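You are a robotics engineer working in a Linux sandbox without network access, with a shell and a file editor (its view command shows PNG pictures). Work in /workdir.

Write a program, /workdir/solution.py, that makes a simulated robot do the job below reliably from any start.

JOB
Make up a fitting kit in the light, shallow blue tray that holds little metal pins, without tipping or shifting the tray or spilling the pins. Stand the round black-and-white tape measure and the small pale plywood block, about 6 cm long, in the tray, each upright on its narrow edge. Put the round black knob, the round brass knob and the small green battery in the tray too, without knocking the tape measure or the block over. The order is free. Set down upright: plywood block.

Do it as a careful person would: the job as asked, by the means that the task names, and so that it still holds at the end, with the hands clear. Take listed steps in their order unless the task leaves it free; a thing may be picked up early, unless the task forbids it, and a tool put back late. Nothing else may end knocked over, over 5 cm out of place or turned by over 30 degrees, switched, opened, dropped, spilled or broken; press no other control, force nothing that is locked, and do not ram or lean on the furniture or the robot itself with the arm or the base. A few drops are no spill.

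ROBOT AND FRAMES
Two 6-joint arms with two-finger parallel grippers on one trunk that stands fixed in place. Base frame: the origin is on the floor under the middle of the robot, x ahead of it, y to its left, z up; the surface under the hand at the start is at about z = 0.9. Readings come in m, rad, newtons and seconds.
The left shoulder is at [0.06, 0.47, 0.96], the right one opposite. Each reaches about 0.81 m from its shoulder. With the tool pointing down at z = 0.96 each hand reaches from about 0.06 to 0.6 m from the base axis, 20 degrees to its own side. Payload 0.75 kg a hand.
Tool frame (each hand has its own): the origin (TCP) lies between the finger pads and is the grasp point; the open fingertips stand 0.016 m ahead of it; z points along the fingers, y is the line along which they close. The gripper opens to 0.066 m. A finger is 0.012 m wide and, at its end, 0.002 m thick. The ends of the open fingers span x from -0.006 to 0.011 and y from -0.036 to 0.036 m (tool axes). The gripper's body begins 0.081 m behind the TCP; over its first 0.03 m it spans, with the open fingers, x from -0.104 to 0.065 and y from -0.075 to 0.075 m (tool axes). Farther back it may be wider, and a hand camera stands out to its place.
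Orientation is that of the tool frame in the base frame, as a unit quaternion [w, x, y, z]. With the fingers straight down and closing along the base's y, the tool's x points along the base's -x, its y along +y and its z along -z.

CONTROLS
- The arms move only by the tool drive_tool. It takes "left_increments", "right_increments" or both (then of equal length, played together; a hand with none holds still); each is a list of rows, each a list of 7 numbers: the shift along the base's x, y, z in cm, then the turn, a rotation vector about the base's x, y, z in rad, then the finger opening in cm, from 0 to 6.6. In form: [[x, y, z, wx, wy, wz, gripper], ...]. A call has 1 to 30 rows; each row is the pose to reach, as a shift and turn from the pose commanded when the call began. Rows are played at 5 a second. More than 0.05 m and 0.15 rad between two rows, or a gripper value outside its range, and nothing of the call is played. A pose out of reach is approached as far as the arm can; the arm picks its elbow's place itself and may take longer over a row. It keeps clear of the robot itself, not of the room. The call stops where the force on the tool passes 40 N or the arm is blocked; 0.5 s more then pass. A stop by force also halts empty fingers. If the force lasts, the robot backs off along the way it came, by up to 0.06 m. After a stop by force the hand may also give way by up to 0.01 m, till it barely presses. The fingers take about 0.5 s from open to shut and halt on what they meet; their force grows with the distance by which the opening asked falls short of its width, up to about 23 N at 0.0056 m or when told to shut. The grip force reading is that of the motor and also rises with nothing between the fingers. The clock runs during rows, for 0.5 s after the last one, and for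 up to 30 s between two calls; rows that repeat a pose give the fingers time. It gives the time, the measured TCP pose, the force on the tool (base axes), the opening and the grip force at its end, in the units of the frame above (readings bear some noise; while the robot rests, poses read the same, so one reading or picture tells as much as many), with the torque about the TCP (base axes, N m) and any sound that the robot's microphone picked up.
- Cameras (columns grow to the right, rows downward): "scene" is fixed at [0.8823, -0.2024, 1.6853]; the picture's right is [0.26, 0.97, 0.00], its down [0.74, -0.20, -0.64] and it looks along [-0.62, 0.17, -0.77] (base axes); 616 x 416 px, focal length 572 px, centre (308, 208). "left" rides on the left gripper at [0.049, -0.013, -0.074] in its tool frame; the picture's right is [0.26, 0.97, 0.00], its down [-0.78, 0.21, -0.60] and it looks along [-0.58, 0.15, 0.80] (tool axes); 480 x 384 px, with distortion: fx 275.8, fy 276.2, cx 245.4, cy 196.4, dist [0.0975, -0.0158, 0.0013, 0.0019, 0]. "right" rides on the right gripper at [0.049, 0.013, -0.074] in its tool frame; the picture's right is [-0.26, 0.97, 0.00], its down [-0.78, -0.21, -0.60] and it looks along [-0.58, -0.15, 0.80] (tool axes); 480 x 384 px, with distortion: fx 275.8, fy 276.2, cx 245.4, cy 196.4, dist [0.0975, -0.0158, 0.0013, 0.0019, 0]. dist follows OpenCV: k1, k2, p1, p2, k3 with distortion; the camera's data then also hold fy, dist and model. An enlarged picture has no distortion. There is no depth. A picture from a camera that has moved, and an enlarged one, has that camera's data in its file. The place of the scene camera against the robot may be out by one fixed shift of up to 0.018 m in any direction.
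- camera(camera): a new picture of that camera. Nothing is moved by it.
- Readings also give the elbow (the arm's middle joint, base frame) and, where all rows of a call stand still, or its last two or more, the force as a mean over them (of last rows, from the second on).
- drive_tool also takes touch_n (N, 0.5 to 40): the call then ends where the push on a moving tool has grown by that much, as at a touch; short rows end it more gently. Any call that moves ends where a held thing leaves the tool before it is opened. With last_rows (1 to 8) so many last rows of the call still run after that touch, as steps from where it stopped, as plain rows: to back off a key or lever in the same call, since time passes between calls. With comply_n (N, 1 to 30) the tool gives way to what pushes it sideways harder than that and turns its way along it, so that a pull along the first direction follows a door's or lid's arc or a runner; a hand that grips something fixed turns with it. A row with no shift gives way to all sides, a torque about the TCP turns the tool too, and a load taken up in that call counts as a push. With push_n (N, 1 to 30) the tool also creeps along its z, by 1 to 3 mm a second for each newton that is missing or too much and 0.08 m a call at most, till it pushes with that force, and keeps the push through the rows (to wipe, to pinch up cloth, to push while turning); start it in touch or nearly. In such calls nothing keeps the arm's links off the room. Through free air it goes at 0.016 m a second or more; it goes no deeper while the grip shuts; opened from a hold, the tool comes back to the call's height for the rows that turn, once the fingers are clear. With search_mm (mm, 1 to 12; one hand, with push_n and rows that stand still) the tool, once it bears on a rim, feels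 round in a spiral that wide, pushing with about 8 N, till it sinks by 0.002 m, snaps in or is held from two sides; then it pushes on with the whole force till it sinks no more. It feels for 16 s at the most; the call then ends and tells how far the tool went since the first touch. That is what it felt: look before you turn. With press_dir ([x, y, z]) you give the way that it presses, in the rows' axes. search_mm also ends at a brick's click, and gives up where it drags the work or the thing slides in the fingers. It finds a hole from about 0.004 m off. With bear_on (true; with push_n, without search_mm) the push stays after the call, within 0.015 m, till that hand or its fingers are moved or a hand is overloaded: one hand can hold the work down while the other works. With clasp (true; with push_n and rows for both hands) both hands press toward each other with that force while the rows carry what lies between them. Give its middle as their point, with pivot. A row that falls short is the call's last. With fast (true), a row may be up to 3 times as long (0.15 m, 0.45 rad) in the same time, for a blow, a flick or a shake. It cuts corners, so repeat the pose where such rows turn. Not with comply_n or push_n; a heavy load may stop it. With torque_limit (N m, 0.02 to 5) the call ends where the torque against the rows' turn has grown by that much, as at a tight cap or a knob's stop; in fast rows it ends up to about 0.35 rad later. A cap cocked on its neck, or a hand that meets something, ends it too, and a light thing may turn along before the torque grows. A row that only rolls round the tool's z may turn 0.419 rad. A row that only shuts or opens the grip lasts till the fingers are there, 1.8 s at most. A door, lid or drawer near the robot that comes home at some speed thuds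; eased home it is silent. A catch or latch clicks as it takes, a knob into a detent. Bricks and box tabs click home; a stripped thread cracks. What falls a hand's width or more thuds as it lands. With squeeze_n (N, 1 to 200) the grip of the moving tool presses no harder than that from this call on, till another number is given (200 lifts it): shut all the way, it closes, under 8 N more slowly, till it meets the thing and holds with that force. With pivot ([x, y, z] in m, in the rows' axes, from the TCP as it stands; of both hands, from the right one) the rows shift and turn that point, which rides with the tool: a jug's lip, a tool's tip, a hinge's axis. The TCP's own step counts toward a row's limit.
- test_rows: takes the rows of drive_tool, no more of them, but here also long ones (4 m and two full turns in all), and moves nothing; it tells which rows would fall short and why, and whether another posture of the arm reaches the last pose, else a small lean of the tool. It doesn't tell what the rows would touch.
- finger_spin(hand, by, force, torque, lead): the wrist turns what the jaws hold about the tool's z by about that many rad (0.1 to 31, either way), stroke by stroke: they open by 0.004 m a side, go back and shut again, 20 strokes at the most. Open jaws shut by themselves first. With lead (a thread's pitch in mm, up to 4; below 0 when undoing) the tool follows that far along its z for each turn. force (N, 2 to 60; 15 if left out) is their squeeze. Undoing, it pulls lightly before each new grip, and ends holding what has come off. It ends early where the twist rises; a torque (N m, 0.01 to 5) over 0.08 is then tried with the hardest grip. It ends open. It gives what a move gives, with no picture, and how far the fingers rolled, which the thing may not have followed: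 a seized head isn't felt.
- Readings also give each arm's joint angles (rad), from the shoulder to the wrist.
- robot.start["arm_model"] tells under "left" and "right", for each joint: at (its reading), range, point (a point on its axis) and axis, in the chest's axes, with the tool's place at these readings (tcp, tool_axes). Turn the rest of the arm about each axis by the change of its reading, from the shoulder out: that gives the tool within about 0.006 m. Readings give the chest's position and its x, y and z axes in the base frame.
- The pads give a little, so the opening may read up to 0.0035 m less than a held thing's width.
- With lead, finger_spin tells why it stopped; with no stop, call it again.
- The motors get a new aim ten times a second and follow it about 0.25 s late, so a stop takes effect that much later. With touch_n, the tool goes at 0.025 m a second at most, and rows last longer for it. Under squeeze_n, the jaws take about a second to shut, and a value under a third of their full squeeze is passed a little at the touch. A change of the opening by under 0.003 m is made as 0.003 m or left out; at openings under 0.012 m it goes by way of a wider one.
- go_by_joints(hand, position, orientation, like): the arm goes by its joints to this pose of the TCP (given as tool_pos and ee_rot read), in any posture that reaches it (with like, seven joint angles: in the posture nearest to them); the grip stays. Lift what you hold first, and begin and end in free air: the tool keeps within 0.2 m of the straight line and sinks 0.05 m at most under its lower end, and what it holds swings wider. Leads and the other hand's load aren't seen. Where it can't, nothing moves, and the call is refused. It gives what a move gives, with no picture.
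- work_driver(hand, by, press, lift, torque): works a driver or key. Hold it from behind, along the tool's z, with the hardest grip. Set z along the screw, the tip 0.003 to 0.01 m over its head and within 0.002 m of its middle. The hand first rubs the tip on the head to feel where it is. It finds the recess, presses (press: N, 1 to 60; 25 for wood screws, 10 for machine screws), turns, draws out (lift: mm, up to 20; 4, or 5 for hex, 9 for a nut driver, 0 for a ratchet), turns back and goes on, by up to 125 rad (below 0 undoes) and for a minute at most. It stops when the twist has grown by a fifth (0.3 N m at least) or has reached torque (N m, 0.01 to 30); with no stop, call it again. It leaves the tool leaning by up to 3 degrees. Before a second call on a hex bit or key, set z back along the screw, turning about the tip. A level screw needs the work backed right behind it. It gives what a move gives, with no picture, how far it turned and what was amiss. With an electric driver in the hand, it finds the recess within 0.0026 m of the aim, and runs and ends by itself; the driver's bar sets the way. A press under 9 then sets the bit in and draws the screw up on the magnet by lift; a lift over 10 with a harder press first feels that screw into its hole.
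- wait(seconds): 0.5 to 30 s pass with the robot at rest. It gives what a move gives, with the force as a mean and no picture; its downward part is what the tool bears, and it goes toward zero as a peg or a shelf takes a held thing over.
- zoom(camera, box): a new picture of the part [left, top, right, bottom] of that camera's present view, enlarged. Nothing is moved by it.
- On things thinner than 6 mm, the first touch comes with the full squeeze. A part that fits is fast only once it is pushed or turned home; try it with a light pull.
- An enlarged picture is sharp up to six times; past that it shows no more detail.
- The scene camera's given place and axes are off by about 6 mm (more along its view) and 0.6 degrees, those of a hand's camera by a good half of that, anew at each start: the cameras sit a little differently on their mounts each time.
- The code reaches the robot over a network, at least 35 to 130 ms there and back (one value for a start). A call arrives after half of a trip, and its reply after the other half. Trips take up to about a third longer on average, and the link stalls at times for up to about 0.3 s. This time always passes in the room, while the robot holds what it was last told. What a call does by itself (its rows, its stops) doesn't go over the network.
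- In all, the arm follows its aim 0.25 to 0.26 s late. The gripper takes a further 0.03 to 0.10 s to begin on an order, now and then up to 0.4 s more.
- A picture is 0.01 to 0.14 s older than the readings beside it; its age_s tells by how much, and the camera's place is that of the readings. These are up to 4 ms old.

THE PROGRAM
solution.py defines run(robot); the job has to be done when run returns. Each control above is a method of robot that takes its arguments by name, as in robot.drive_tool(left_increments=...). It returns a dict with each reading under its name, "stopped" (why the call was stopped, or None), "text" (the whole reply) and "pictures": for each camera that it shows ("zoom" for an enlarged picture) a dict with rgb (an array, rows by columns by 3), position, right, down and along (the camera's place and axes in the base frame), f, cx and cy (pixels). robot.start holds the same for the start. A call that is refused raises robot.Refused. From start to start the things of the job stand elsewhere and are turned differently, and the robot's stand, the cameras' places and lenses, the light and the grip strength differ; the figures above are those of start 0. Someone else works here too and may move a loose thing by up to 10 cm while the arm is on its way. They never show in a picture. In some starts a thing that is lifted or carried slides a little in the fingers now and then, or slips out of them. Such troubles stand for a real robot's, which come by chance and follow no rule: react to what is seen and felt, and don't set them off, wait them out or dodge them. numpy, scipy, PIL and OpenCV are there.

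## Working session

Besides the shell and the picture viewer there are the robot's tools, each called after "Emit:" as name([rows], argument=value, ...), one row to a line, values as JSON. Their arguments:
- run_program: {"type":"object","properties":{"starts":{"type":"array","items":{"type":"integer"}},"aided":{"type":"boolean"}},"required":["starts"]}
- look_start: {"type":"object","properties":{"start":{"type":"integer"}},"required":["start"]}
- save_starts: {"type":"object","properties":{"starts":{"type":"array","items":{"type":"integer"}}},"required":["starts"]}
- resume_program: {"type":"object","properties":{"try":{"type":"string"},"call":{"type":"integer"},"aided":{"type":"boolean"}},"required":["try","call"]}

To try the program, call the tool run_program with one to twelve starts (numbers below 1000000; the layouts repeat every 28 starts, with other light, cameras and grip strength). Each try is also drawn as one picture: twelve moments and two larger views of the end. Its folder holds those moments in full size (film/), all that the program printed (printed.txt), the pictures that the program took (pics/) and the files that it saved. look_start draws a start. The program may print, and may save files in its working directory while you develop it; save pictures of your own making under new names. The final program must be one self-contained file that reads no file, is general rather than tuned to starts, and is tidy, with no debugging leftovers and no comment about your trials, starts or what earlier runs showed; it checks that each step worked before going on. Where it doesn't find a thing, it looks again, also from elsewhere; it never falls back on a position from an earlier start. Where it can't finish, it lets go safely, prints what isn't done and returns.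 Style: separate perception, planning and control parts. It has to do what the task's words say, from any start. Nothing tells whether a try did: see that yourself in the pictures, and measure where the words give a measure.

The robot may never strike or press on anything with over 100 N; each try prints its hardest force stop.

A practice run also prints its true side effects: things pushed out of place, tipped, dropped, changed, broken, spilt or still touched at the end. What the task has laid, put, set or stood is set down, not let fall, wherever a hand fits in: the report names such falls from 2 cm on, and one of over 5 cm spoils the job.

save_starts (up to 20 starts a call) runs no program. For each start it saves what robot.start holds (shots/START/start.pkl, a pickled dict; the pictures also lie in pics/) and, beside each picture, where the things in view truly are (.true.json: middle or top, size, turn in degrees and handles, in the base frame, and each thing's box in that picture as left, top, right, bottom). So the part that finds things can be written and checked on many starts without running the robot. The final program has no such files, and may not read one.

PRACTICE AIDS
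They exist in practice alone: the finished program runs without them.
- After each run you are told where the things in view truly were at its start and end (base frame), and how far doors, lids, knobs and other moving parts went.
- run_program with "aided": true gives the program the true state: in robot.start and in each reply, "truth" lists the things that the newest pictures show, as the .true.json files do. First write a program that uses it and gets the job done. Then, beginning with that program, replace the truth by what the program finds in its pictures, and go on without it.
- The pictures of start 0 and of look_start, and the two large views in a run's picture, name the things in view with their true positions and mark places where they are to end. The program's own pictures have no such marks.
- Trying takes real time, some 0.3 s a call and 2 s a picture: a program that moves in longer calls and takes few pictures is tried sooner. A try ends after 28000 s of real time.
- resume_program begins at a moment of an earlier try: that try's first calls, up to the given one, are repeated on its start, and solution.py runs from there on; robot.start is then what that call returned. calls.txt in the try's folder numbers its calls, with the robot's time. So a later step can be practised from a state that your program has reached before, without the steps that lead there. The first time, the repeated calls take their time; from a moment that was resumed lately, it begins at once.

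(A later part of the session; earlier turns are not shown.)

```bash
cd /workdir; cat src/00_head.py src/10_shapes.py
```

```text
"""Make up a fitting kit: five small things go into the blue pin tray.

Perception  fits the known outlines of the tray and of the things to the pictures, and solves for
            their places together with the errors of the cameras and of the arms' readings.
Planning    shares out the bare part of the tray's floor, and looks for grasps and paths that are
            within reach and clear of everything else.
Control     drives the soft joints through their friction, picks, carries and sets down, and
            checks every step.
"""
from dataclasses import dataclass, replace
from functools import cache

import cv2
import numpy as np
from scipy import ndimage
from scipy.linalg import block_diag
from scipy.spatial import ConvexHull
from scipy.spatial.transform import Rotation

MM = 1e-3
DEG = np.pi / 180
UP = np.array([0.0, 0.0, 1.0])
HANDS = ("left", "right")
BENCH_Z = 0.9
FULL_OPENING = 66 * MM


# ======================================================================================
# Geometry. A pose is a 4 x 4 matrix; a twist is a shift followed by a rotation vector.
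# ======================================================================================

def rotation(vector):
    return cv2.Rodrigues(np.asarray(vector, float))[0]


def rotation_vector(matrix):
    skew = 0.5 * np.array([matrix[2, 1] - matrix[1, 2], matrix[0, 2] - matrix[2, 0], matrix[1, 0] - matrix[0, 1]])
    sine, cosine = np.sqrt(skew @ skew), 0.5 * (np.trace(matrix) - 1)
    if cosine < -0.9:
        return Rotation.from_matrix(matrix).as_rotvec()
    return skew * (np.arctan2(sine, cosine) / sine if sine > 1e-9 else 1.0)


def turn_about(axis, angle):
    """Rotation matrices about coordinate axis 0, 1 or 2, for one angle or an array of them."""
    angle = np.asarray(angle, float)
    first, second = (axis + 1) % 3, (axis + 2) % 3
    matrix = np.zeros(angle.shape + (3, 3))
    matrix[..., axis, axis] = 1
    matrix[..., first, first] = matrix[..., second, second] = np.cos(angle)
    matrix[..., second, first] = np.sin(angle)
    matrix[..., first, second] = -np.sin(angle)
    return matrix


def make_pose(position=(0, 0, 0), axes=np.eye(3)):
    position, axes = np.asarray(position, float), np.asarray(axes, float)
    pose = np.zeros(np.broadcast_shapes(position.shape[:-1], axes.shape[:-2]) + (4, 4))
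    pose[..., :3, :3], pose[..., :3, 3], pose[..., 3, 3] = axes, position, 1
    return pose


def inverse(pose):
    axes = np.swapaxes(pose[..., :3, :3], -1, -2)
    return make_pose(-(axes @ pose[..., :3, 3:])[..., 0], axes)


def transform(pose, points):
    return points @ np.swapaxes(pose[..., :3, :3], -1, -2) + pose[..., None, :3, 3]


def shifted(pose, shift):
    return make_pose(pose[..., :3, 3] + shift, pose[..., :3, :3])


def twisted(pose, twist):
    """The pose shifted, and turned about its own origin, along the axes of its parent frame."""
    return make_pose(pose[:3, 3] + twist[:3], rotation(twist[3:6]) @ pose[:3, :3])


def twist_between(start, end):
    return np.concatenate([end[:3, 3] - start[:3, 3], rotation_vector(end[:3, :3] @ start[:3, :3].T)])


def lever(arm):
    """The matrix that carries a twist over to a point at the end of this lever arm."""
    matrix = np.eye(6)
    matrix[:3, 3:] = [[0, arm[2], -arm[1]], [-arm[2], 0, arm[0]], [arm[1], -arm[0], 0]]
    return matrix


def level_pose(position, yaw):
    return make_pose(position, turn_about(2, yaw))


def yaw_of(pose):
    """The turn about the vertical, read from the y axis, which stays level when a tool leans."""
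    return np.arctan2(-pose[..., 0, 1], pose[..., 1, 1])


def tilt_of(pose):
    return np.arccos(np.clip(pose[2, 2], -1, 1))


def bearing(vectors):
    return np.arctan2(vectors[..., 1], vectors[..., 0])


def length(vectors):
    return np.linalg.norm(vectors, axis=-1)


def wrapped(angle, period=2 * np.pi):
    return (angle + period / 2) % period - period / 2


def grid(*ranges):
    """All combinations of the given values, one to a row."""
    return np.stack(np.meshgrid(*ranges, indexing="ij"), -1).reshape(-1, len(ranges))


class Kinematics:
    """Closed-form kinematics of one arm: waist, shoulder, elbow and a spherical wrist."""

    MOVING = [0, 1, 3, 4, 5, 6]
    AXES = [2, 1, 1, 2, 1, 2]

    def __init__(self, start, hand):
        model = start["arm_model"][hand]
        at, points, axes, limits = (np.array(model[key])[self.MOVING] for key in ("at", "point", "axis", "range"))
        points = np.vstack([points, model["tcp"]]) + start["chest position"]
        for joint in range(6):
            back = rotation(-at[joint] * axes[joint] / length(axes[joint]))
            points[joint + 1:] = (points[joint + 1:] - points[joint]) @ back.T + points[joint]
            axes[joint + 1:] = axes[joint + 1:] @ back.T
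        self.signs = np.sign(axes[np.arange(6), self.AXES])
        self.limits = np.sort(limits * self.signs[:, None], axis=1)
        self.shoulder = points[1]
        self.upper_arm = (points[2] - points[1]) * [1, 0, 1]
        self.forearm = length(points[4] - points[2])
        self.hand = length(points[6] - points[4])
        self.straight = np.arctan2(self.upper_arm[0], self.upper_arm[2])

    def from_reading(self, angles):
        return np.array(angles)[self.MOVING] * self.signs

    def chain(self, joints):
        """The tool's pose, and a point on the axis and the axis of each joint."""
        frames = [np.eye(3)]
        for axis, angle in zip(self.AXES, joints):
            frames.append(frames[-1] @ turn_about(axis, angle))
        elbow = self.shoulder + frames[2] @ self.upper_arm
        wrist = elbow + frames[3][:, 2] * self.forearm
        points = np.array([self.shoulder, self.shoulder, elbow, wrist, wrist, wrist])
        axes = np.array([frame[:, axis] for frame, axis in zip(frames[1:], self.AXES)])
        return make_pose(wrist + frames[6][:, 2] * self.hand, frames[6]), points, axes

    def forward(self, joints):
        return self.chain(joints)[0]

    def solve(self, poses):
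        """Elbow-up joint angles for one or many tool poses; out of reach, the elbow comes out straight."""
        wrist = poses[..., :3, 3] - poses[..., :3, 2] * self.hand - self.shoulder
        upper = length(self.upper_arm)
        cosine = (length(wrist) ** 2 - upper ** 2 - self.forearm ** 2) / (2 * upper * self.forearm)
        bend = np.arccos(np.clip(cosine, -1, 1))
        waist = bearing(wrist)
        shoulder = (np.arctan2(length(wrist[..., :2]), wrist[..., 2]) - self.straight
                    - np.arctan2(self.forearm * np.sin(bend), upper + self.forearm * np.cos(bend)))
        elbow = bend + self.straight
        rest = turn_about(1, -shoulder - elbow) @ turn_about(2, -waist) @ poses[..., :3, :3]
        return np.stack([waist, shoulder, elbow, np.arctan2(rest[..., 1, 2], rest[..., 0, 2]),
                         np.arccos(np.clip(rest[..., 2, 2], -1, 1)), np.arctan2(rest[..., 2, 1], -rest[..., 2, 0])], -1)

    def slack(self, joints):
        """How far (rad) the joints are from their limits and from singular postures; below 0 they won't do."""
        low = np.maximum(self.limits[:, 0] + 0.08, [-1.6, -1.2, self.straight + 0.2, -1.7, 0.3, -np.pi])
        high = np.minimum(self.limits[:, 1] - 0.08, [1.6, 1.2, 2.7, 1.7, np.pi, np.pi])
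        return np.minimum(joints - low, high - joints).min(-1)


def tool_axes(heading, lean):
    """Tool axes with the fingers down, leaning by `lean` toward `heading`; the camera looks that way."""
    return turn_about(2, heading) @ turn_about(1, np.pi - np.asarray(lean))


# ======================================================================================
# Shapes. Each has its origin in the middle of its foot and its longest side along x.
# ======================================================================================

ROUND = 24
WALL = 3.5 * MM
RIM_HEIGHT = 35 * MM
FLOOR_HEIGHT = 3.2 * MM
PIN_HEIGHT = 5 * MM
TRAY_HALF = np.array([100, 65]) * MM


class Part:
    """A convex piece of a shape, of one colour."""

    def __init__(self, corners_mm, colour, creases_mm=None):
        self.corners = np.asarray(corners_mm, float) * MM
        self.planes = np.unique(ConvexHull(self.corners).equations.round(6), axis=0)
        self.colour = colour
        self.creases = None if creases_mm is None else np.asarray(creases_mm, float) * MM

    def moved(self, pose):
        creases = None if self.creases is None else transform(pose, self.creases) / MM
        return Part(transform(pose, self.corners) / MM, self.colour, creases)

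    def entry(self, eye, points, grow=0.0):
        """Where the rays from the eye enter the part: 1 is at their points, infinity a miss."""
        height = self.planes[:, :3] @ eye + self.planes[:, 3] - grow
        slope = (points - eye) @ self.planes[:, :3].T
        crossing = -height / np.where(np.abs(slope) < 1e-12, 1e-12, slope)
        enter = np.where(slope <= -1e-12, crossing, 0).max(1)
        leave = np.where(slope > -1e-12, crossing, np.inf).min(1)
        return np.where(enter < leave, enter, np.inf)

    def edges(self, eye):
        """Start and end of the edges to look for: the creases, or else the silhouette, clockwise."""
        if self.creases is not None:
            return self.creases[:, 0], self.creases[:, 1]
        ahead = -self.planes[np.argmax(self.planes[:, :3] @ eye + self.planes[:, 3]), :3]
        right = np.cross(ahead, np.eye(3)[np.argmin(np.abs(ahead))])
        seen = (self.corners - eye) @ np.array([right, np.cross(ahead, right), ahead]).T
        flat = (seen[:, :2] / np.maximum(seen[:, 2:], 1e-4)).astype(np.float32)
        ring = self.corners[cv2.convexHull(flat, returnPoints=False)[:, 0]]
        return ring, np.roll(ring, -1, axis=0)


class Shape:
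    """A rigid thing made of convex parts, in one of the stances in which it can rest."""

    def __init__(self, parts, hold_mm=(0, 0, 0), symmetry=2, upright=np.eye(4)):
        self.parts = parts
        self.colour = parts[0].colour
        self.hold = np.array(hold_mm) * MM  # where the pads belong
        self.symmetry = symmetry  # at how many turns about the vertical it looks the same
        self.upright = upright  # the frame of its upright stance within this one
        self.corners = np.vstack([part.corners for part in parts])
        self.low, self.high = self.corners.min(0), self.corners.max(0)
        self.middle = (self.low + self.high) / 2
        self.radius = length(self.corners - self.middle).max()

    def tipped(self, axis, degrees, symmetry):
        axes = turn_about(axis, degrees * DEG)
        corners = self.corners @ axes.T
        pose = make_pose(-corners.min(0) - np.ptp(corners, axis=0) * [0.5, 0.5, 0], axes)
        return Shape([part.moved(pose) for part in self.parts], transform(pose, self.hold[None])[0] / MM, symmetry, pose)

    def flat_distance(self, points):
        """How far points (in its frame) are outside the shape as seen from above; inside it is negative."""
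        rounding = self.high[0] if self.symmetry == ROUND else 1 * MM
        x, y = (np.abs(points[..., axis]) - (self.high[axis] - rounding) for axis in (0, 1))
        return np.hypot(np.maximum(x, 0), np.maximum(y, 0)) + np.minimum(np.maximum(x, y), 0) - rounding

    def ground_plan(self, below=np.inf):
        """Points on the ground that cover what there is of the shape under the given height."""
        corners = self.corners[self.corners[:, 2] < below]
        low, high = corners.min(0), corners.max(0)
        points = grid(*(np.linspace(low[axis], high[axis], 2 + int((high - low)[axis] / (9 * MM))) for axis in (0, 1)), [0.0])
        if self.symmetry == ROUND:
            points *= np.abs(points).max(1, keepdims=True) / np.maximum(length(points)[:, None], 1e-9)
        return points

    def entry(self, eye, points, grow=0.0):
        result = np.full(len(points), np.inf)
        rays = (points - eye) / length(points - eye)[:, None]
        near = length(np.cross(rays, self.middle - eye)) < self.radius + 2 * abs(grow)
        if near.any():
            result[near] = np.min([part.entry(eye, points[near], grow) for part in self.parts], axis=0)
        return result

    def outline(self, eye, spacing):
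        """Points, tangents and colours along the edges that show from the eye (in the shape's frame)."""
        pieces = []
        for part in self.parts:
            if part.colour is None:
                continue
            starts, ends = part.edges(eye)
            lengths = length(ends - starts)
            marks = np.concatenate([[0], np.cumsum(lengths)])
            along = np.arange(spacing / 2, marks[-1], spacing)
            edge = np.searchsorted(marks, along) - 1
            tangents = (ends - starts)[edge] / lengths[edge, None]
            points = starts[edge] + tangents * (along - marks[edge])[:, None]
            shows = part.entry(eye, points, -0.05 * MM) > 0.999
            for other in self.parts:
                if other is not part:
                    entry = other.entry(eye, points, -0.2 * MM)
                    shows &= np.isinf(entry) if other.colour in (part.colour, None) else entry > 1
                    if part.colour == "white" and other.colour == "black":
                        shows &= np.isfinite(entry)
            pieces.append((points[shows], tangents[shows], np.full(shows.sum(), part.colour)))
        return [np.concatenate(column) for column in zip(*pieces)]


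def rounded_rectangle(half_x, half_y, radius, z, steps=4):
    angles = (np.arange(4)[:, None] + np.linspace(0, 1, steps)).ravel() * np.pi / 2
    quadrants = np.repeat([[1, 1], [-1, 1], [-1, -1], [1, -1]], steps, axis=0)
    flat = quadrants * [half_x - radius, half_y - radius] + radius * np.c_[np.cos(angles), np.sin(angles)]
    return np.c_[flat, np.full(len(flat), z)]


def lathed(profile, steps=24):
    angles = np.arange(steps) * 2 * np.pi / steps
    return np.vstack([np.c_[r * np.cos(angles), r * np.sin(angles), np.full(steps, z)] for r, z in profile])


def bevelled_box(half_x, half_y, radius, profile):
    return np.vstack([rounded_rectangle(half_x - inset, half_y - inset, radius - inset / 2, z) for inset, z in profile])


def tray_shape():
    return Shape([Part(bevelled_box(100.2, 65.2, 11.3, [(1.7, 0.1), (0.1, 3.1), (0, 33.1), (1.4, 34.2)]), "blue")])


def tray_walls():
    x, y = TRAY_HALF / MM
    return Shape([Part(grid(xs, ys, [0, RIM_HEIGHT / MM]), "blue") for side in (-1, 1)
                  for xs, ys in (([-x, x], side * np.array([y - 3, y])), (side * np.array([x - 3, x]), [-y, y]))])


def block_shape():
    corners = grid([-30, 30], [-9, 9], [0, 50])
    creases = [(a, b) for a in corners for b in corners if (a != b).sum() == 1 and (a <= b).all()]
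    return Shape([Part(corners, "wood", creases)], (0, 0, 36))


def battery_shape():
    return Shape([Part(bevelled_box(24, 13, 2.8, [(1.4, 0.2), (0, 1.9), (0, 14.9), (1.4, 16.6)]), "green")], (0, 0, 8.4))


def knob_shape(colour):
    return Shape([Part(lathed([(6, 16), (15.9, 22.3), (16, 28.8), (10, 31), (2, 32)]), colour),
                  Part(lathed([(8, 0), (8, 0.6), (5.5, 7)], 12), colour),
                  Part(lathed([(5.5, 6.5), (5.8, 17)], 12), colour)], (0, 0, 25.5), ROUND)


def tape_shape():
    arc = np.linspace(0, 180, 15) * DEG
    case = [[x, side * y, z] for inset, y in ((0, 13.2), (1.4, 15.4)) for side in (-1, 1)
            for x, z in [*zip((35.3 - inset) * np.cos(arc) - 0.6, 32.9 + (35.3 - inset) * np.sin(arc)),
                         (36.5 - inset, 2 + inset), (34.5 - inset, inset), (inset - 35.3, 2 + inset), (inset - 33.3, inset)]]
    discs = [lathed([(26.8, side * 12), (26.8, side * 18), (26, side * 18.7)])[:, [0, 2, 1]] + [-2, 0, 35] for side in (-1, 1)]
    button = lathed([(9.5, -3), (9, 2.5), (5, 5)], 10) @ turn_about(1, 36 * DEG).T + [20.5, 0, 61.5]
    return Shape([Part(case, "black"), *(Part(disc, "white") for disc in discs), Part(button, None)], (-1, 0, 44), 1)


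def finger_pair(opening):
    """Both fingers, in the tool's frame."""
    blade = np.array([[x, y, 16.25] for x in (-1.5, 8.4) for y in (0, 1.8)] + [[x, y, -45] for x in (-23.1, 20.85) for y in (6, 28.3)])
    knuckle = np.array([[x, y, z] for y in (-3, 24) for x, z in ((17, -21), (28, -30), (32, -45), (30, -80), (-17, -80), (-13, -45))])
    return Shape([Part((corners + [0, opening / 2 / MM, 0]) * [1, side, 1], colour)
                  for side in (-1, 1) for corners, colour in ((blade, "black"), (knuckle, None))])


def hand_body(hand):
    """The finger rail, the wrist, the hand camera and the housing opposite it, in the tool's frame."""
    camera_y = -14 if hand == "left" else 14
    boxes = [([-35, 35], [-75, 75], [-111, -81]), ([-35, 35], [-35, 35], [-230, -81]),
             ([36, 67], [camera_y - 16, camera_y + 16], [-111, -70]), ([-104, -35], [-25, 25], [-135, -86])]
    return Shape([Part(grid(*box), "black") for box in boxes])


def arm_links(shoulder, elbow, wrist):
    """A generous hull of the upper arm and of the forearm, in the base frame."""
    cube = grid(*[[-32, 32]] * 3)
    return Shape([Part(np.vstack([start / MM + cube, end / MM + cube]), "black") for start, end in ((shoulder, elbow), (elbow, wrist))])


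@dataclass(eq=False)
class Thing:
    """Something to be found: its stances, the upright one first, and in which of them it stays where."""
    name: str
    stances: list
    must_stand: bool = False
    shape: Shape = None
    stay: "Stay" = None

    @property
    def pose(self):
        return self.stay.pose

    @property
    def middle(self):
        return transform(self.pose, self.shape.middle[None])[0]

    @property
    def stands(self):
        return self.shape is self.stances[0] and tilt_of(self.pose) < 8 * DEG


def kit_things():
    tape, block, battery = tape_shape(), block_shape(), battery_shape()
    knobs = {colour: knob_shape(colour) for colour in ("brass", "black")}
    return [Thing("tape measure", [tape, tape.tipped(0, 90, 1), tape.tipped(0, -90, 1), tape.tipped(1, -90, 1)], True),
            Thing("plywood block", [block, block.tipped(0, 90, 2), block.tipped(1, 90, 2)], True),
            Thing("battery", [battery, battery.tipped(0, 90, 2), battery.tipped(1, 90, 2)]),
            *(Thing(f"{colour} knob", [knob, knob.tipped(1, 110, 1), knob.tipped(1, 180, ROUND)]) for colour, knob in knobs.items())]
```

```bash
cd /workdir; cat src/20_view.py src/30_survey.py
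```

```text
# ======================================================================================
# Perception, part 1: finding a shape in one picture.
# Colours are reckoned as multiples of the bench's colour, which takes out light and cast.
# ======================================================================================

# Per colour: the mix of red, green and blue that drops on leaving it, and the least drop that counts.
EDGE_CUES = {
    "blue": ((-1, 0, 1), 0.06),
    "green": ((-0.5, 1, -0.5), 0.05),
    "brass": ((1, 0, -1), 0.07),
    "black": ((-0.15, -0.25, -0.6), 0.06),
    "white": ((0.15, 0.25, 0.6), 0.12),
    "wood": (None, 0.014),
}
MAP_MARGIN = 50
FOUND_DOUBT = np.diag(np.square([8 * MM, 8 * MM, 4 * MM, 2 * DEG, 2 * DEG, 10 * DEG]))
TUMBLED_DOUBT = np.diag(np.square([6 * MM, 6 * MM, 5 * MM, 10 * DEG, 10 * DEG, 10 * DEG]))


def has_colour(pixels, colour):
    red, green, blue = np.moveaxis(pixels, -1, 0)
    if colour == "blue":
        return (blue > 1.6 * red) & (blue > 1.2 * green) & (blue - red > 0.14)
    if colour == "green":
        return (green > 1.3 * red) & (green > 1.15 * blue) & (green > 0.15)
    if colour == "brass":
        return (blue < 0.68 * green) & (green > 0.6 * red) & (red > 0.85 * green) & (red > 0.3)
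    if colour == "black":
        return (pixels.max(-1) < 0.6) & (blue - red < 0.16) & (blue > 0.9 * red - 0.01) & (green < 1.15 * blue + 0.02)
    return (red > 0.3) & (blue > 0.68 * red) & (blue < 1.3 * red) & (green > 0.8 * red) & (green < 1.2 * red)


class View:
    """A picture with its lens, and the best estimate of where it was taken from."""

    def __init__(self, picture, bench_colour, pose, source=None, fixtures=()):
        self.image = picture["rgb"].astype(np.float32) / np.float32(bench_colour)
        self.size = np.array(self.image.shape[1::-1])
        self.focal = np.array([picture["f"], picture.get("fy", picture["f"])])
        self.centre = np.array([picture["cx"], picture["cy"]]) - 0.5
        self.distortion = np.array(picture.get("dist", np.zeros(5)), float)
        self.pose = pose
        self.source = source  # the camera's name and its arm's joint readings
        self.fixtures = fixtures  # (shape, pose) of the robot's own parts
        self._maps = {}

    @property
    def eye(self):
        return self.pose[:3, 3]

    def project(self, points):
        local = (points - self.eye) @ self.pose[:3, :3]
        x, y = np.moveaxis(local[..., :2] / np.maximum(local[..., 2:], 1e-4), -1, 0)
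        k1, k2, p1, p2, _ = self.distortion
        a, b = np.clip(x, -1.2, 1.2), np.clip(y, -1.2, 1.2)
        square = a * a + b * b
        gain = 1 + square * (k1 + k2 * square)
        return self.centre + self.focal * np.stack([x * gain + 2 * p1 * a * b + p2 * (square + 2 * a * a),
                                                    y * gain + 2 * p2 * a * b + p1 * (square + 2 * b * b)], -1)

    def on_level(self, pixels, z):
        """The points at height z that show at these pixels; those above the horizon come out far away."""
        flat = ((pixels - self.centre) / self.focal).reshape(-1, 1, 2)
        flat = cv2.undistortPoints(flat, np.eye(3), self.distortion)[:, 0]
        rays = np.c_[flat, np.ones(len(flat))] @ self.pose[:3, :3].T
        return self.eye + rays * ((z - self.eye[2]) / np.minimum(rays[:, 2:], -1e-3))

    def frames(self, pixels, border=3):
        return ((pixels >= border) & (pixels <= self.size - 1 - border)).all(-1)

    def pixels_per_metre(self, point):
        return self.focal[0] / max((point - self.eye) @ self.pose[:3, 2], 0.03)

    def sample(self, pixels):
        table = np.float32(pixels).reshape(len(pixels), -1, 2)
        colours = cv2.remap(self.image, table, None, cv2.INTER_LINEAR, borderMode=cv2.BORDER_REPLICATE)
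        return colours.reshape(pixels.shape[:-1] + (3,))

    def shows(self, points, others, colour=None):
        """Which points are in the picture, with no other (shape, pose) in front, and none of that colour behind."""
        shows = self.frames(self.project(points))
        for shape, pose in [*self.fixtures, *others]:
            local = transform(inverse(pose), np.vstack([self.eye, points]))
            entry = shape.entry(local[0], local[1:], 1.5 * MM)
            shows &= np.isinf(entry) if shape.colour == colour else entry > 1
        return shows

    def outline(self, shape, pose, others=(), samples=130):
        eye = transform(inverse(pose), self.eye[None])[0]
        spacing = 2 * np.pi * shape.radius / samples
        points, tangents, colours = shape.outline(eye, spacing)
        points, tangents = transform(pose, points), tangents @ pose[:3, :3].T
        shows = self.shows(points, others, shape.colour)
        points, tangents, colours = points[shows], tangents[shows], colours[shows]
        pixels = self.project(points)
        steps = (self.project(points + 0.01 * spacing * tangents) - pixels) * 100
        extents = np.maximum(length(steps), 1e-6)
        return Outline(points, pixels, steps[:, ::-1] * [1, -1] / extents[:, None], extents, colours,
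                       shows.mean() if len(shows) else 0.0)

    def edge_offsets(self, outline, reach):
        """How far (pixels, along its normal) the likeliest edge is from each point, and whether there is one."""
        across = np.arange(-reach - 3, reach + 4)
        drops = np.zeros((len(outline.pixels), len(across)))
        for colour in np.unique(outline.colours):
            mix, least = EDGE_CUES[colour]
            chosen = outline.colours == colour
            normals = outline.normals[chosen, None, None]
            along = np.arange(-5, 6) if mix is None else np.arange(-1, 2)
            profiles = self.sample(outline.pixels[chosen, None, None] + normals * across[:, None, None]
                                   + normals[..., ::-1] * [1, -1] * along[:, None]).mean(2)
            change = ndimage.correlate1d(profiles, [0.3, 0.7, 0, -0.7, -0.3], axis=1)
            drops[chosen] = (wood_contrast(change) if mix is None else change @ mix) / least
        before, here, after = drops[:, 2:-4], drops[:, 3:-3], drops[:, 4:-2]
        merit = np.minimum(here, 4 + 0.1 * here) * np.exp(-(across[3:-3] / reach) ** 2)
        merit *= (here >= before) & (here > after) & (here > 1)
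        best = np.arange(len(merit)), merit.argmax(1)
        bend = np.minimum(before[best] - 2 * here[best] + after[best], -1e-6)
        return across[3:-3][best[1]] + np.clip((before[best] - after[best]) / (2 * bend), -1, 1), merit[best] > 0

    def search_maps(self, colour, shrink):
        """For 16 directions of the outward normal, how much each pixel of the shrunk picture looks like an
        edge of that colour; and which pixels have enough of the colour around them."""
        if (colour, shrink) not in self._maps:
            mix, least = EDGE_CUES[colour]
            small = cv2.resize(self.image, None, fx=1 / shrink, fy=1 / shrink, interpolation=cv2.INTER_AREA)
            channel = small if mix is None else small @ np.float32(mix)
            y, x = np.mgrid[-6:7, -6:7]
            maps = []
            for angle in np.arange(8) * np.pi / 8:
                across, along = x * np.cos(angle) + y * np.sin(angle), y * np.cos(angle) - x * np.sin(angle)
                kernel = -across * np.exp(-across ** 2 / 1.3 - along ** 2 / (18 if mix is None else 3))
                change = cv2.filter2D(channel, -1, kernel / kernel[kernel > 0].sum())
                maps.append(wood_contrast(change - cv2.blur(change, (9, 9))) if mix is None else change)
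            maps = np.array(maps + [m if mix is None else -m for m in maps]) / least
            maps = np.clip(maps / 2 - 0.2, 0, 1) * (maps > 0.8 * maps.max(0))
            margin = (MAP_MARGIN, MAP_MARGIN + 1)
            self._maps[colour, shrink] = (
                np.array([np.pad((cv2.dilate(m, None) + cv2.blur(m, (3, 3))) / 2, margin) for m in maps]),
                np.pad(cv2.blur(np.float32(has_colour(small, colour)), (25, 25)) > 0.1, margin))
        return self._maps[colour, shrink]

    def colour_share(self, shape, pose, others):
        """The share of the shape's main part that shows in its own colour."""
        main = shape.parts[0]
        middle = main.corners.mean(0)
        points = np.vstack([middle + (main.corners - middle) * scale for scale in (0.5, 0.7, 0.88)])
        eye = transform(inverse(pose), self.eye[None])[0]
        for part in shape.parts[1:]:
            if part.colour != main.colour:
                points = points[part.entry(eye, points) > 1]
        points = transform(pose, points)
        points = points[self.shows(points, others)]
        return has_colour(self.sample(self.project(points)), main.colour).mean() if len(points) else 0.0


def wood_contrast(change):
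    """The size of a step in colour whose direction isn't known."""
    return np.hypot(change.mean(-1), 0.7 * (change[..., 0] - change[..., 2]))


@dataclass
class Outline:
    points: np.ndarray
    pixels: np.ndarray
    normals: np.ndarray
    extents: np.ndarray
    colours: np.ndarray
    share_in_view: float


@dataclass
class Match:
    """A shape's pose as one picture has it, and what that picture tells about twists of this pose."""
    shape: Shape
    pose: np.ndarray
    information: np.ndarray
    support: float
    colour_share: float
    share_in_view: float

    @property
    def quality(self):
        return self.support * min(1.0, self.colour_share / 0.7) * min(1.0, 0.7 + self.share_in_view / 2)


def fit_shape(view, shape, guess, doubt, others, reach):
    """Slide the shape's outline onto edges within `reach` of it; `doubt` is the covariance of the guess's twist."""
    pose, swell = guess, 0.0
    scale = view.pixels_per_metre(transform(guess, shape.middle[None])[0])
    tolerance = max(1.0, 0.5 * MM * scale)
    prior = np.linalg.inv(block_diag(doubt, (0.25 * tolerance) ** 2))
    for share in (1, 0.6, 0.35, 0.2, 0):
        outline = view.outline(shape, pose, others)
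        if len(outline.points) < 12:
            return Match(shape, guess, np.zeros((6, 6)), 0.0, 0.0, 0.0)
        window = int(np.clip(share * reach * scale, 2 * tolerance + 0.5, 30))
        offsets, found = view.edge_offsets(outline, window)
        by_shift = np.stack([((view.project(outline.points + 1e-5 * axis) - outline.pixels) * outline.normals).sum(1)
                             for axis in np.eye(3)], 1) / 1e-5
        slopes = np.c_[by_shift, np.cross(outline.points - pose[:3, 3], by_shift), np.ones(len(offsets))]
        worth = np.minimum(outline.extents / (8 * tolerance), 1) * found / (0.3 * tolerance) ** 2
        gone, step = np.append(twist_between(guess, pose), swell), np.zeros(7)
        for width in np.geomspace(window, max(0.7 * tolerance, window / 5), 5):
            weights = worth / (1 + ((offsets - swell - slopes @ step) / width) ** 2) ** 2
            normal = slopes.T @ (slopes * weights[:, None])
            step = np.linalg.solve(normal + prior, slopes.T @ (weights * (offsets - swell)) - prior @ gone)
        close = found & (np.abs(offsets - slopes[:, :6] @ step[:6]) < 1.2 * tolerance)
        pose, swell = twisted(pose, step), swell + step[6]
    information = normal[:6, :6] - np.outer(normal[6, :6], normal[6, :6]) / (normal[6, 6] + prior[6, 6])
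    return Match(shape, pose, information, np.average(close, weights=outline.extents),
                 view.colour_share(shape, pose, others), outline.share_in_view)


def scan_for_shape(view, shape, poses, within):
    """Slide the outlines of the poses, all at one spot, over the picture, as far as `within` metres on
    their level. Gives the best (score, shape, pose) for each."""
    middle = transform(poses[0], shape.middle[None])[0]
    shrink = max(1, round(shape.radius * view.pixels_per_metre(middle) / 24))
    around = view.project(middle + within * np.c_[grid([-1, 1], [-1, 1]), np.zeros(4)])
    low, high = np.maximum(around.min(0), 0) // shrink, np.minimum(around.max(0), view.size - 1) // shrink
    if (high <= low).any() or (middle - view.eye) @ view.pose[:3, 2] < 2 * shape.radius:
        return []
    (left, top), (width, height) = low.astype(int), (high - low + 1).astype(int)
    maps, coloured = view.search_maps(shape.colour, shrink)
    allowed = coloured[top + MAP_MARGIN:, left + MAP_MARGIN:][:height, :width].ravel()
    if not allowed.any():
        return []
    places = view.on_level((grid(np.arange(height), np.arange(width))[:, ::-1] + low + 0.5) * shrink - 0.5, middle[2])
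    allowed = allowed & (np.abs(places - middle).max(1) <= within)
    results = []
    for pose in poses:
        eye = transform(inverse(pose), view.eye[None])[0]
        points, tangents, colours = shape.outline(eye, shape.radius / 9)
        points, tangents = transform(pose, points[colours == shape.colour]), tangents[colours == shape.colour] @ pose[:3, :3].T
        pixels = view.project(points)
        steps = view.project(points + 1e-4 * tangents) - pixels
        directions = np.round(np.arctan2(-steps[:, 0], steps[:, 1]) * 8 / np.pi).astype(int) % 16
        corners = np.clip(np.round((pixels - view.project(middle)) / shrink), -MAP_MARGIN, MAP_MARGIN) + low + MAP_MARGIN
        weights = np.float32(length(steps) / length(steps).sum())
        scores = sum(weight * maps[direction, y:y + height, x:x + width]
                     for weight, direction, (x, y) in zip(weights, directions, corners.astype(int))).ravel() * allowed
        results.append((scores.max(), shape, shifted(pose, places[scores.argmax()] - middle)))
    return results


def search_for_shape(view, stances, centre, span, others):
    """The likeliest matches, best first, for a thing that rests within `span` of the centre, turned any way."""
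    cells = int(np.ceil(span / (0.075 * length(centre - view.eye) + 5 * MM)))
    offsets = (2 * np.arange(cells) + 1 - cells) * span / cells
    matches = []
    for shape in stances:
        yaws = [0.0] if shape.symmetry == ROUND else np.arange(0, 360 / shape.symmetry, 10) * DEG
        hits = [hit for spot in centre + grid(offsets, offsets, [0.0])
                for hit in scan_for_shape(view, shape, level_pose(spot, yaws), 1.1 * span / cells)]
        tried = []
        for score, _, pose in sorted(hits, key=lambda hit: -hit[0]):
            if score < 0.2 or len(tried) == 6:
                break
            if all(length(twist_between(pose, other) * [100, 100, 100, 4, 4, 4]) > 1 for other in tried):
                tried.append(pose)
                matches.append(fit_shape(view, shape, pose, FOUND_DOUBT, others, 6 * MM))
    return sorted(matches, key=lambda match: -match.quality)


# ======================================================================================
# Perception, part 2: one least-squares estimate from all sightings.
# The unknowns are the things' poses, the scene camera's error and, for each arm, the
# offsets of its joint readings, a shift of its base and a twist of its tool.
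# ======================================================================================

@dataclass(eq=False)
class Stay:
    """A thing's pose for as long as nothing moves it, and what was expected of it beforehand."""
    pose: np.ndarray
    expected: np.ndarray
    spread: np.ndarray
    confirmed: bool = False


@dataclass(eq=False)
class Sighting:
    source: tuple
    stay: Stay
    in_camera: np.ndarray
    weight: np.ndarray


def camera_pose_of(picture):
    axes = np.c_[picture["right"], picture["down"], picture["along"]]
    return make_pose(picture["position"], Rotation.from_matrix(axes).as_matrix())


def match_doubt(view, match):
    """The covariance of a match's twist, with an allowance for outlines that are slightly off."""
    ray, share = match.pose[:3, 3] - view.eye, 0.4 * MM / match.shape.radius
    allowance = block_diag(np.outer(ray, ray) * share ** 2 + np.eye(3) * (0.4 * MM) ** 2, np.eye(3) * share ** 2)
    return np.linalg.inv(match.information + np.eye(6)) + allowance


class Survey:
    SCENE_SPREAD = [9, 9, 9, 7, 7, 7]  # mm and mrad
    ARM_SPREAD = [20, 9, 12, 60, 35, 48, 5, 5, 4, 1, 1, 2, 4, 4, 1]
    SLOTS = {"scene": slice(0, 6), "left": slice(6, 21), "right": slice(21, 36)}

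    def __init__(self, start):
        self.kinematics = {hand: Kinematics(start, hand) for hand in HANDS}
        self.scene_pose = camera_pose_of(start["pictures"]["scene"])
        self.errors = np.zeros(36)
        self.prior = np.diag((np.array(self.SCENE_SPREAD + 2 * self.ARM_SPREAD) * 1e-3) ** -2)
        self.mounts = {}
        for hand, kinematics in self.kinematics.items():
            tool = kinematics.forward(kinematics.from_reading(start[f"{hand}_joint angles"]))
            self.mounts[hand] = inverse(tool) @ camera_pose_of(start["pictures"][hand])
            working = make_pose(kinematics.shoulder * [1, 0.4, 1] + [0.35, 0, 0.05], tool_axes(0, 0))
            tip = self.slopes((hand, kinematics.solve(working)), working[:3, 3])[:3]
            self.prior += tip.T @ tip / (5 * MM) ** 2  # the errors turn the hand much more than they shift its tip
        self.stays, self.sightings = [], []
        self.covariance = np.linalg.inv(self.prior)

    def tool_pose(self, hand, joints):
        """Where the tool truly is at these joint readings."""
        error = self.errors[self.SLOTS[hand]]
        return shifted(self.kinematics[hand].forward(joints + error[:6]), error[6:9]) @ twisted(np.eye(4), error[9:])

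    def joints_for(self, hand, poses):
        """The joint readings at which the tool truly is at these poses."""
        error = self.errors[self.SLOTS[hand]]
        return self.kinematics[hand].solve(shifted(poses @ inverse(twisted(np.eye(4), error[9:])), -error[6:9])) - error[:6]

    def slack(self, hand, poses):
        return self.kinematics[hand].slack(self.joints_for(hand, poses))

    def camera_pose(self, source):
        camera, joints = source
        if camera == "scene":
            return twisted(self.scene_pose, self.errors[:6])
        return self.tool_pose(camera, joints) @ self.mounts[camera]

    def slopes(self, source, point):
        """How each error twists something at the point that is fixed to this camera."""
        camera, joints = source
        slopes = np.zeros((6, len(self.errors)))
        if camera == "scene":
            slopes[:, :6] = lever(point - self.scene_pose[:3, 3])
        else:
            tool, points, axes = self.kinematics[camera].chain(joints + self.errors[self.SLOTS[camera]][:6])
            slopes[:, self.SLOTS[camera]] = np.c_[np.c_[np.cross(axes, point - points), axes].T, np.eye(6, 3),
                                                  lever(point - tool[:3, 3]) @ np.kron(np.eye(2), tool[:3, :3])]
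        return slopes

    def misfit_slopes(self, source, stay):
        own = np.zeros((6, 6 * len(self.stays)))
        own[:, 6 * self.stays.index(stay):][:, :6] = -np.eye(6)
        return np.c_[self.slopes(source, stay.pose[:3, 3]), own]

    def doubt(self, source, stay):
        """The covariance of the twist by which the stay may seem off to this camera."""
        slopes = self.misfit_slopes(source, stay)
        return slopes @ self.covariance @ slopes.T

    def begin_stay(self, pose, spread):
        self.stays.append(Stay(pose, pose, np.array(spread)))
        self.covariance = block_diag(self.covariance, np.diag(np.square(spread)))
        return self.stays[-1]

    def add(self, view, stay, match):
        """Take in a match, in place of any that the same picture gave before."""
        self.sightings = [old for old in self.sightings if old.source is not view.source or old.stay is not stay]
        self.sightings.append(Sighting(view.source, stay, inverse(view.pose) @ match.pose, np.linalg.inv(match_doubt(view, match))))
        for attempt in range(8):
            if self.improve(trusted=self.sightings[-1] if attempt < 2 else None) < 1e-4 and attempt > 1:
                break
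        view.pose, stay.confirmed = self.camera_pose(view.source), True

    def improve(self, trusted):
        """One Gauss-Newton step in which sightings that fit badly, but for the trusted one, count less."""
        normal = block_diag(self.prior, *(np.diag(stay.spread ** -2.0) for stay in self.stays))
        gradient = normal @ np.concatenate([self.errors, *(twist_between(stay.expected, stay.pose) for stay in self.stays)])
        for sighting in self.sightings:
            misfit = twist_between(sighting.stay.pose, self.camera_pose(sighting.source) @ sighting.in_camera)
            weight = sighting.weight / (1 if sighting is trusted else 1 + (misfit @ sighting.weight @ misfit / 20) ** 1.5)
            slopes = self.misfit_slopes(sighting.source, sighting.stay)
            used = np.flatnonzero(slopes.any(0))
            normal[np.ix_(used, used)] += slopes[:, used].T @ weight @ slopes[:, used]
            gradient += slopes.T @ weight @ misfit
        self.covariance = np.linalg.inv(normal)
        step = -self.covariance @ gradient
        self.errors += step[:len(self.errors)]
        for stay, twist in zip(self.stays, step[len(self.errors):].reshape(-1, 6)):
            stay.pose = twisted(stay.pose, twist)
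        return np.abs(step).max()
```

```bash
cd /workdir; cat src/40_lookout.py
```

```text
# ======================================================================================
# Perception, part 3: taking pictures and keeping track of the tray, its pins and the things.
# ======================================================================================

WORK_AREA = grid([0.34, 0.6], [0.0, 0.26, -0.26, 0.52, -0.52], [BENCH_Z])  # centres of squares that cover the arms' reach
WORK_SPAN = 0.13
GOOD_MATCH = 0.72
LEVEL_SPREAD = [0.05, 0.05, 0.3 * MM, 0.2 * DEG, 0.2 * DEG, 0.5]
LOOSE_SPREAD = [0.05, 0.05, 4 * MM, 6 * DEG, 6 * DEG, 0.5]
NUDGE_SPREAD = [1.5 * MM, 1.5 * MM, 0.3 * MM, 0.2 * DEG, 0.2 * DEG, 0.8 * DEG]
SET_DOWN_SPREAD = [3 * MM, 3 * MM, 1.5 * MM, 4 * DEG, 4 * DEG, 4 * DEG]
SLIDE_SPREAD = [4 * MM, 0.5 * MM, 4 * MM, 1 * DEG, 7 * DEG, 1.5 * DEG]  # in the tool's axes
LEAST_DOUBT = np.diag(np.square([0.7 * MM] * 3 + [0.7 * DEG] * 3))
PAD = np.array([2.5, 0, 6]) * MM  # the middle of the finger pads in the tool's frame
TRAY_WALLS = tray_walls()
HAND_BODIES = {hand: hand_body(hand) for hand in HANDS}


def bench_colour_of(picture):
    pixels = picture["rgb"][::2, ::2].reshape(-1, 3).astype(float)
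    warm = pixels[(pixels[:, 0] > pixels[:, 2]) & (pixels[:, 2] > 0.65 * pixels[:, 0])]
    pixels = warm if len(warm) > 1000 else pixels
    ranked = pixels[np.argsort(pixels.sum(1))]
    return np.median(ranked[int(0.6 * len(ranked)):int(0.9 * len(ranked))], axis=0)


def best_fit(view, shape, guess, doubt, others):
    """Fit from the guess and, unless that is plainly right, also from either side of it."""
    units = np.repeat([1, shape.radius], 3)
    variances, directions = np.linalg.eigh(doubt * np.outer(units, units))
    spreads = np.sqrt(np.maximum(variances, 0))
    starts = [np.zeros(6)] + [side * spreads[k] * directions[:, k] / units
                              for k in (5, 4, 3) for side in (1.3, -1.3) if spreads[k] > 2.5 * MM]
    best = None
    for twist in starts:
        match = fit_shape(view, shape, twisted(guess, twist), doubt, others, np.clip(2 * spreads[-1], 3 * MM, 0.3 * shape.radius))
        if spreads[-1] > 2.5 * MM:
            match = fit_shape(view, shape, match.pose, doubt, others, 0.07 * shape.radius)
        if best is None or match.quality > best.quality + 0.01:
            best = match
        if best.support > 0.96:
            break
    return best


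def tray_margin(tray_pose, points):
    """How far the points are inside the tray's walls, seen from above."""
    local = (points - tray_pose[:3, 3]) @ tray_pose[:3, :2]
    return np.minimum(TRAY_HALF[0] - np.abs(local[..., 0]), TRAY_HALF[1] - np.abs(local[..., 1])) - WALL


class FloorMap:
    """What lies on a level patch of ground, cell by cell, as far as pictures have shown it."""

    def __init__(self, half_size, height, step):
        self.step, self.half_size = step, np.array(half_size)
        ranges = [np.arange(-half, half + step / 2, step) for half in half_size]
        self.cells = grid(*ranges, [height]).reshape(len(ranges[0]), -1, 3)
        self.seen, self.marked = np.zeros((2,) + self.cells.shape[:2])
        self.distances = np.zeros(self.cells.shape[:2])

    def update(self, view, pose, others, find_marks):
        """Add a picture. The newer and the sharper it is, the more it counts."""
        points = transform(pose, self.cells)
        shows = view.shows(points.reshape(-1, 3), others).reshape(self.seen.shape)
        shows = ndimage.binary_erosion(shows, iterations=2, border_value=1)
        marks = find_marks(view.sample(view.project(points)), shows)
        rays = points[shows] - view.eye
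        weights = np.minimum(view.focal[0] * self.step * rays[:, 2] ** 2 / length(rays) ** 3, 1) ** 2
        self.seen[shows] = 0.8 * self.seen[shows] + weights
        self.marked[shows] = 0.8 * self.marked[shows] + weights * marks[shows]
        doubtful = ndimage.binary_opening(self.marked > 0.35 * self.seen) | ndimage.binary_erosion(self.seen == 0, iterations=8)
        self.distances = ndimage.distance_transform_edt(np.pad(~doubtful, 1, constant_values=doubtful.any()))[1:-1, 1:-1] * self.step

    def room(self, pose, points):
        """How far the points are from anything that lies there, or might lie there unseen."""
        local = (points - pose[:3, 3]) @ pose[:3, :2]
        cells = np.clip(np.round((local + self.half_size) / self.step), 0, np.array(self.seen.shape) - 1).astype(int)
        return self.distances[cells[..., 0], cells[..., 1]]


def find_pins(colours, shows):
    """Pins are sharp-edged specks, paler or greyer than the smooth blue floor around them."""
    red = colours[..., 0][tuple(ndimage.distance_transform_edt(~shows, return_distances=False, return_indices=True))]
    floor = ndimage.grey_opening(ndimage.grey_closing(red, 3), 17)
    edges = ndimage.gaussian_gradient_magnitude(np.log(red + 0.08), 0.8) > 0.09
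    return (red > 1.5 * floor + 0.1) | (ndimage.binary_closing(edges, iterations=3) & (red > floor))


def find_clutter(colours, shows):
    """Anything that is not the bench's colour, and the edges of boards that are."""
    edges = ndimage.gaussian_gradient_magnitude(np.log(colours.mean(-1) + 0.05), 0.8) > 0.055
    return ndimage.binary_dilation(edges & shows) | ~has_colour(colours, "wood")


class Lookout:
    def __init__(self, robot, survey, arms):
        self.robot, self.survey, self.arms = robot, survey, arms
        self.tray, self.things = Thing("tray", [tray_shape()]), kit_things()
        self.pins = FloorMap(TRAY_HALF - 5 * MM, FLOOR_HEIGHT + 3 * MM, 1 * MM)
        self.bench_colours = {camera: bench_colour_of(robot.start["pictures"][camera]) for camera in ("scene", *HANDS)}
        self.finger_support = dict.fromkeys(HANDS, 0.5)
        self.overview = View(robot.start["pictures"]["scene"], self.bench_colours["scene"], survey.scene_pose)

    def resting(self, apart_from=None):
        return [thing for thing in self.things if thing.stay and thing is not apart_from]

    def in_tray(self, thing):
        return bool(thing.stay and tray_margin(self.tray.pose, thing.middle) > 4 * MM
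                    and tray_margin(self.tray.pose, transform(thing.pose, thing.shape.corners)).min() > -WALL)

    def occluders(self, thing):
        walls = [(TRAY_WALLS, self.tray.pose)] if self.tray.stay and thing is not self.tray else []
        loads = [(arm.load.shape, arm.pose @ arm.load_pose) for arm in self.arms.values() if arm.load not in (None, thing)]
        return walls + loads + [(other.shape, other.pose) for other in self.resting(thing)]

    def view_of(self, picture, camera):
        source = (camera, self.arms[camera].joints if camera in HANDS else None)
        fixtures = [(finger_pair(arm.width), arm.pose) for arm in self.arms.values()]
        for hand, arm in self.arms.items():
            if hand != camera:
                fixtures += [(HAND_BODIES[hand], arm.pose), (arm_links(*arm.kinematics.chain(arm.joints)[1][1:4]), np.eye(4))]
        return View(picture, self.bench_colours[camera], self.survey.camera_pose(source), source, fixtures)

    def hand_view(self, hand):
        """A new picture from the hand. Where the open fingers show well, they tell how the camera is mounted."""
        picture = self.robot.camera(camera=hand)["pictures"][hand]
        if self.arms[hand].width > FULL_OPENING - 2 * MM:
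            view = View(picture, self.bench_colours[hand], self.survey.mounts[hand])
            doubt = np.diag(np.square([3 * MM] * 3 + [0.15 * DEG] * 3))
            match = best_fit(view, finger_pair(self.arms[hand].width), np.eye(4), doubt, ())
            if match.support > self.finger_support[hand] + 0.02:
                self.finger_support[hand], self.survey.mounts[hand] = match.support, inverse(match.pose) @ view.pose
        return self.view_of(picture, hand)

    def scene_view(self, centre, span):
        """An enlarged scene picture of what is within `span` of the centre; None if that is out of its sight."""
        self.overview.pose = self.survey.camera_pose(("scene", None))
        pixels, size = self.overview.project(centre + grid([-span, span], [-span, span], [-0.01, 0.06])), self.overview.size
        low, high = np.maximum(pixels.min(0), 0), np.minimum(pixels.max(0), size)
        if (high - low < 10).any():
            return None
        extent = np.round(size * max(((high - low) / size).max(), 1 / 5.5))
        corner = np.clip(np.round((low + high - extent) / 2), 0, size - extent)
        reply = self.robot.zoom(camera="scene", box=[int(edge) for edge in (*corner, *(corner + extent))])
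        return self.view_of(reply["pictures"]["zoom"], "scene")

    def close_up(self, shape, pose):
        return self.scene_view(pose[:3, 3], shape.radius + 0.01)

    def settle_on(self, thing, view, match, level):
        """Begin a new stay of the thing where the match has it."""
        inside = thing is not self.tray and self.tray.stay and tray_margin(self.tray.pose, match.pose[:3, 3]) > 0
        if thing is self.tray and thing.stay and match.pose[:3, 0] @ thing.pose[:3, 0] < 0:
            match.pose = match.pose @ level_pose((0, 0, 0), np.pi)
        expected = level_pose([*match.pose[:2, 3], BENCH_Z + (FLOOR_HEIGHT if inside else 0)], yaw_of(match.pose))
        thing.shape = match.shape
        thing.stay = self.survey.begin_stay(expected, LEVEL_SPREAD if level or thing is self.tray else LOOSE_SPREAD)
        self.survey.add(view, thing.stay, match)

    def confirm(self, thing, view, may_have_moved=True):
        """Whether the thing shows about where it should be; None if too little of it could show."""
        others = self.occluders(thing)
        if view is None or view.pixels_per_metre(thing.middle) * thing.shape.radius < 20:
            return None
        view.pose = self.survey.camera_pose(view.source)
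        if view.outline(thing.shape, thing.pose, others).share_in_view < 0.4:
            return None
        doubt = self.survey.doubt(view.source, thing.stay) + LEAST_DOUBT
        match = best_fit(view, thing.shape, thing.pose, 3 * doubt, others)
        if match.quality < GOOD_MATCH:
            return False
        misfit = twist_between(thing.pose, match.pose)
        if misfit @ np.linalg.solve(doubt + match_doubt(view, match), misfit) < 30:
            self.survey.add(view, thing.stay, match)
        elif may_have_moved:
            self.settle_on(thing, view, match, level=False)
        return True

    def search(self, thing, places, span, level=False):
        """Look for the thing around the centre of each (view, centre); with `level`, only upright on the bench."""
        others, stances = self.occluders(thing), thing.stances[:1] if level else thing.stances
        finds = [(match, view) for view, centre in places if view for match in search_for_shape(view, stances, centre, span, others)]
        checked = []
        for match, view in sorted(finds, key=lambda find: -find[0].quality)[:4]:
            if match.quality < 0.4 or (checked and checked[0][0].quality > max(0.9, match.quality)):
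                break
            if view.source[0] == "scene":
                view = self.close_up(match.shape, match.pose) or view
            checked.append((best_fit(view, match.shape, match.pose, FOUND_DOUBT if level else TUMBLED_DOUBT, others), view))
        match, view = max(checked, key=lambda find: find[0].quality, default=(None, None))
        if match is None or match.quality < GOOD_MATCH or match.share_in_view < 0.45:
            return False
        self.settle_on(thing, view, match, level)
        return True

    def search_bench(self, things, level=False):
        """Look for these things all over the work area with the scene camera."""
        places = [(self.scene_view(centre, WORK_SPAN + 0.05), centre) for centre in WORK_AREA] if things else []
        return [thing for thing in things if not self.search(thing, places, WORK_SPAN, level)]

    def track(self, thing, hand_view=None):
        """Bring a thing's pose up to date, looking around it if it isn't there; gives whether it was seen."""
        scene_view = self.close_up(thing.shape, thing.pose)
        verdicts = [self.confirm(thing, scene_view)]
        verdicts.append(self.confirm(thing, hand_view, may_have_moved=not verdicts[0]))
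        if thing is self.tray:
            for view, verdict in zip((scene_view, hand_view), verdicts):
                if verdict:
                    self.pins.update(view, thing.pose, self.occluders(None), find_pins)
        if True in verdicts or False not in verdicts:
            return True in verdicts
        thing.stay.confirmed = False
        centre = np.append(thing.pose[:2, 3], BENCH_Z)
        return (self.search(thing, [(self.scene_view(centre, WORK_SPAN + thing.shape.radius), centre)], WORK_SPAN)
                or self.search(thing, [(hand_view, centre)], WORK_SPAN))

    def track_all(self, hand=None):
        """Track the tray and every resting thing; gives those that are no longer where they were."""
        hand_view = self.hand_view(hand) if hand else None
        moved = []
        for thing in (self.tray, *self.resting()):
            shape, stay, was_confirmed = thing.shape, thing.stay, thing.stay.confirmed
            self.track(thing, hand_view)
            change = twist_between(stay.pose, thing.pose) * np.repeat([1, 0 if shape.symmetry == ROUND else shape.radius], 3)
            if thing.shape is not shape or length(change) > 5 * MM or (was_confirmed and not thing.stay.confirmed):
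                moved.append(thing)
        return moved

    def track_load(self, arm):
        """See how the thing sits in the fingers now, since it may have slid or swung."""
        shape, pose = arm.load.shape, arm.pose @ arm.load_pose
        to_load = lever(pose[:3, 3] - transform(arm.pose, PAD[None])[0]) @ np.kron(np.eye(2), arm.pose[:3, :3])
        doubt = to_load @ np.diag(np.square(SLIDE_SPREAD)) @ to_load.T
        hand_view, others = self.hand_view(arm.hand), self.occluders(arm.load)
        for view in filter(None, (self.close_up(shape, pose), hand_view)):
            match = best_fit(view, shape, pose, doubt + LEAST_DOUBT, others)
            if match.support > GOOD_MATCH and match.share_in_view > 0.2:
                gain = doubt @ np.linalg.inv(doubt + match_doubt(view, match) + LEAST_DOUBT * (view is not hand_view))
                pose, doubt = twisted(pose, gain @ twist_between(pose, match.pose)), doubt - gain @ doubt
        arm.load_pose = inverse(arm.pose) @ pose

    def expect(self, thing, shape, pose):
        """Note that the thing has been let go at this pose, and that the tray may have felt it."""
        thing.shape, thing.stay = shape, self.survey.begin_stay(pose, SET_DOWN_SPREAD)
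        tray_pose = level_pose([*self.tray.pose[:2, 3], BENCH_Z], yaw_of(self.tray.pose))
        self.tray.stay = self.survey.begin_stay(tray_pose, NUDGE_SPREAD)

    def bench_map(self):
        """What lies on the bench, in the base frame."""
        bench = FloorMap(np.abs(WORK_AREA[:, :2]).max(0), BENCH_Z, 2.5 * MM)
        for centre in WORK_AREA[:3]:
            view = self.scene_view(centre + [0.05, 0, 0], WORK_SPAN + 0.05)
            if view:
                bench.update(view, np.eye(4), self.occluders(None), find_clutter)
        return bench
```

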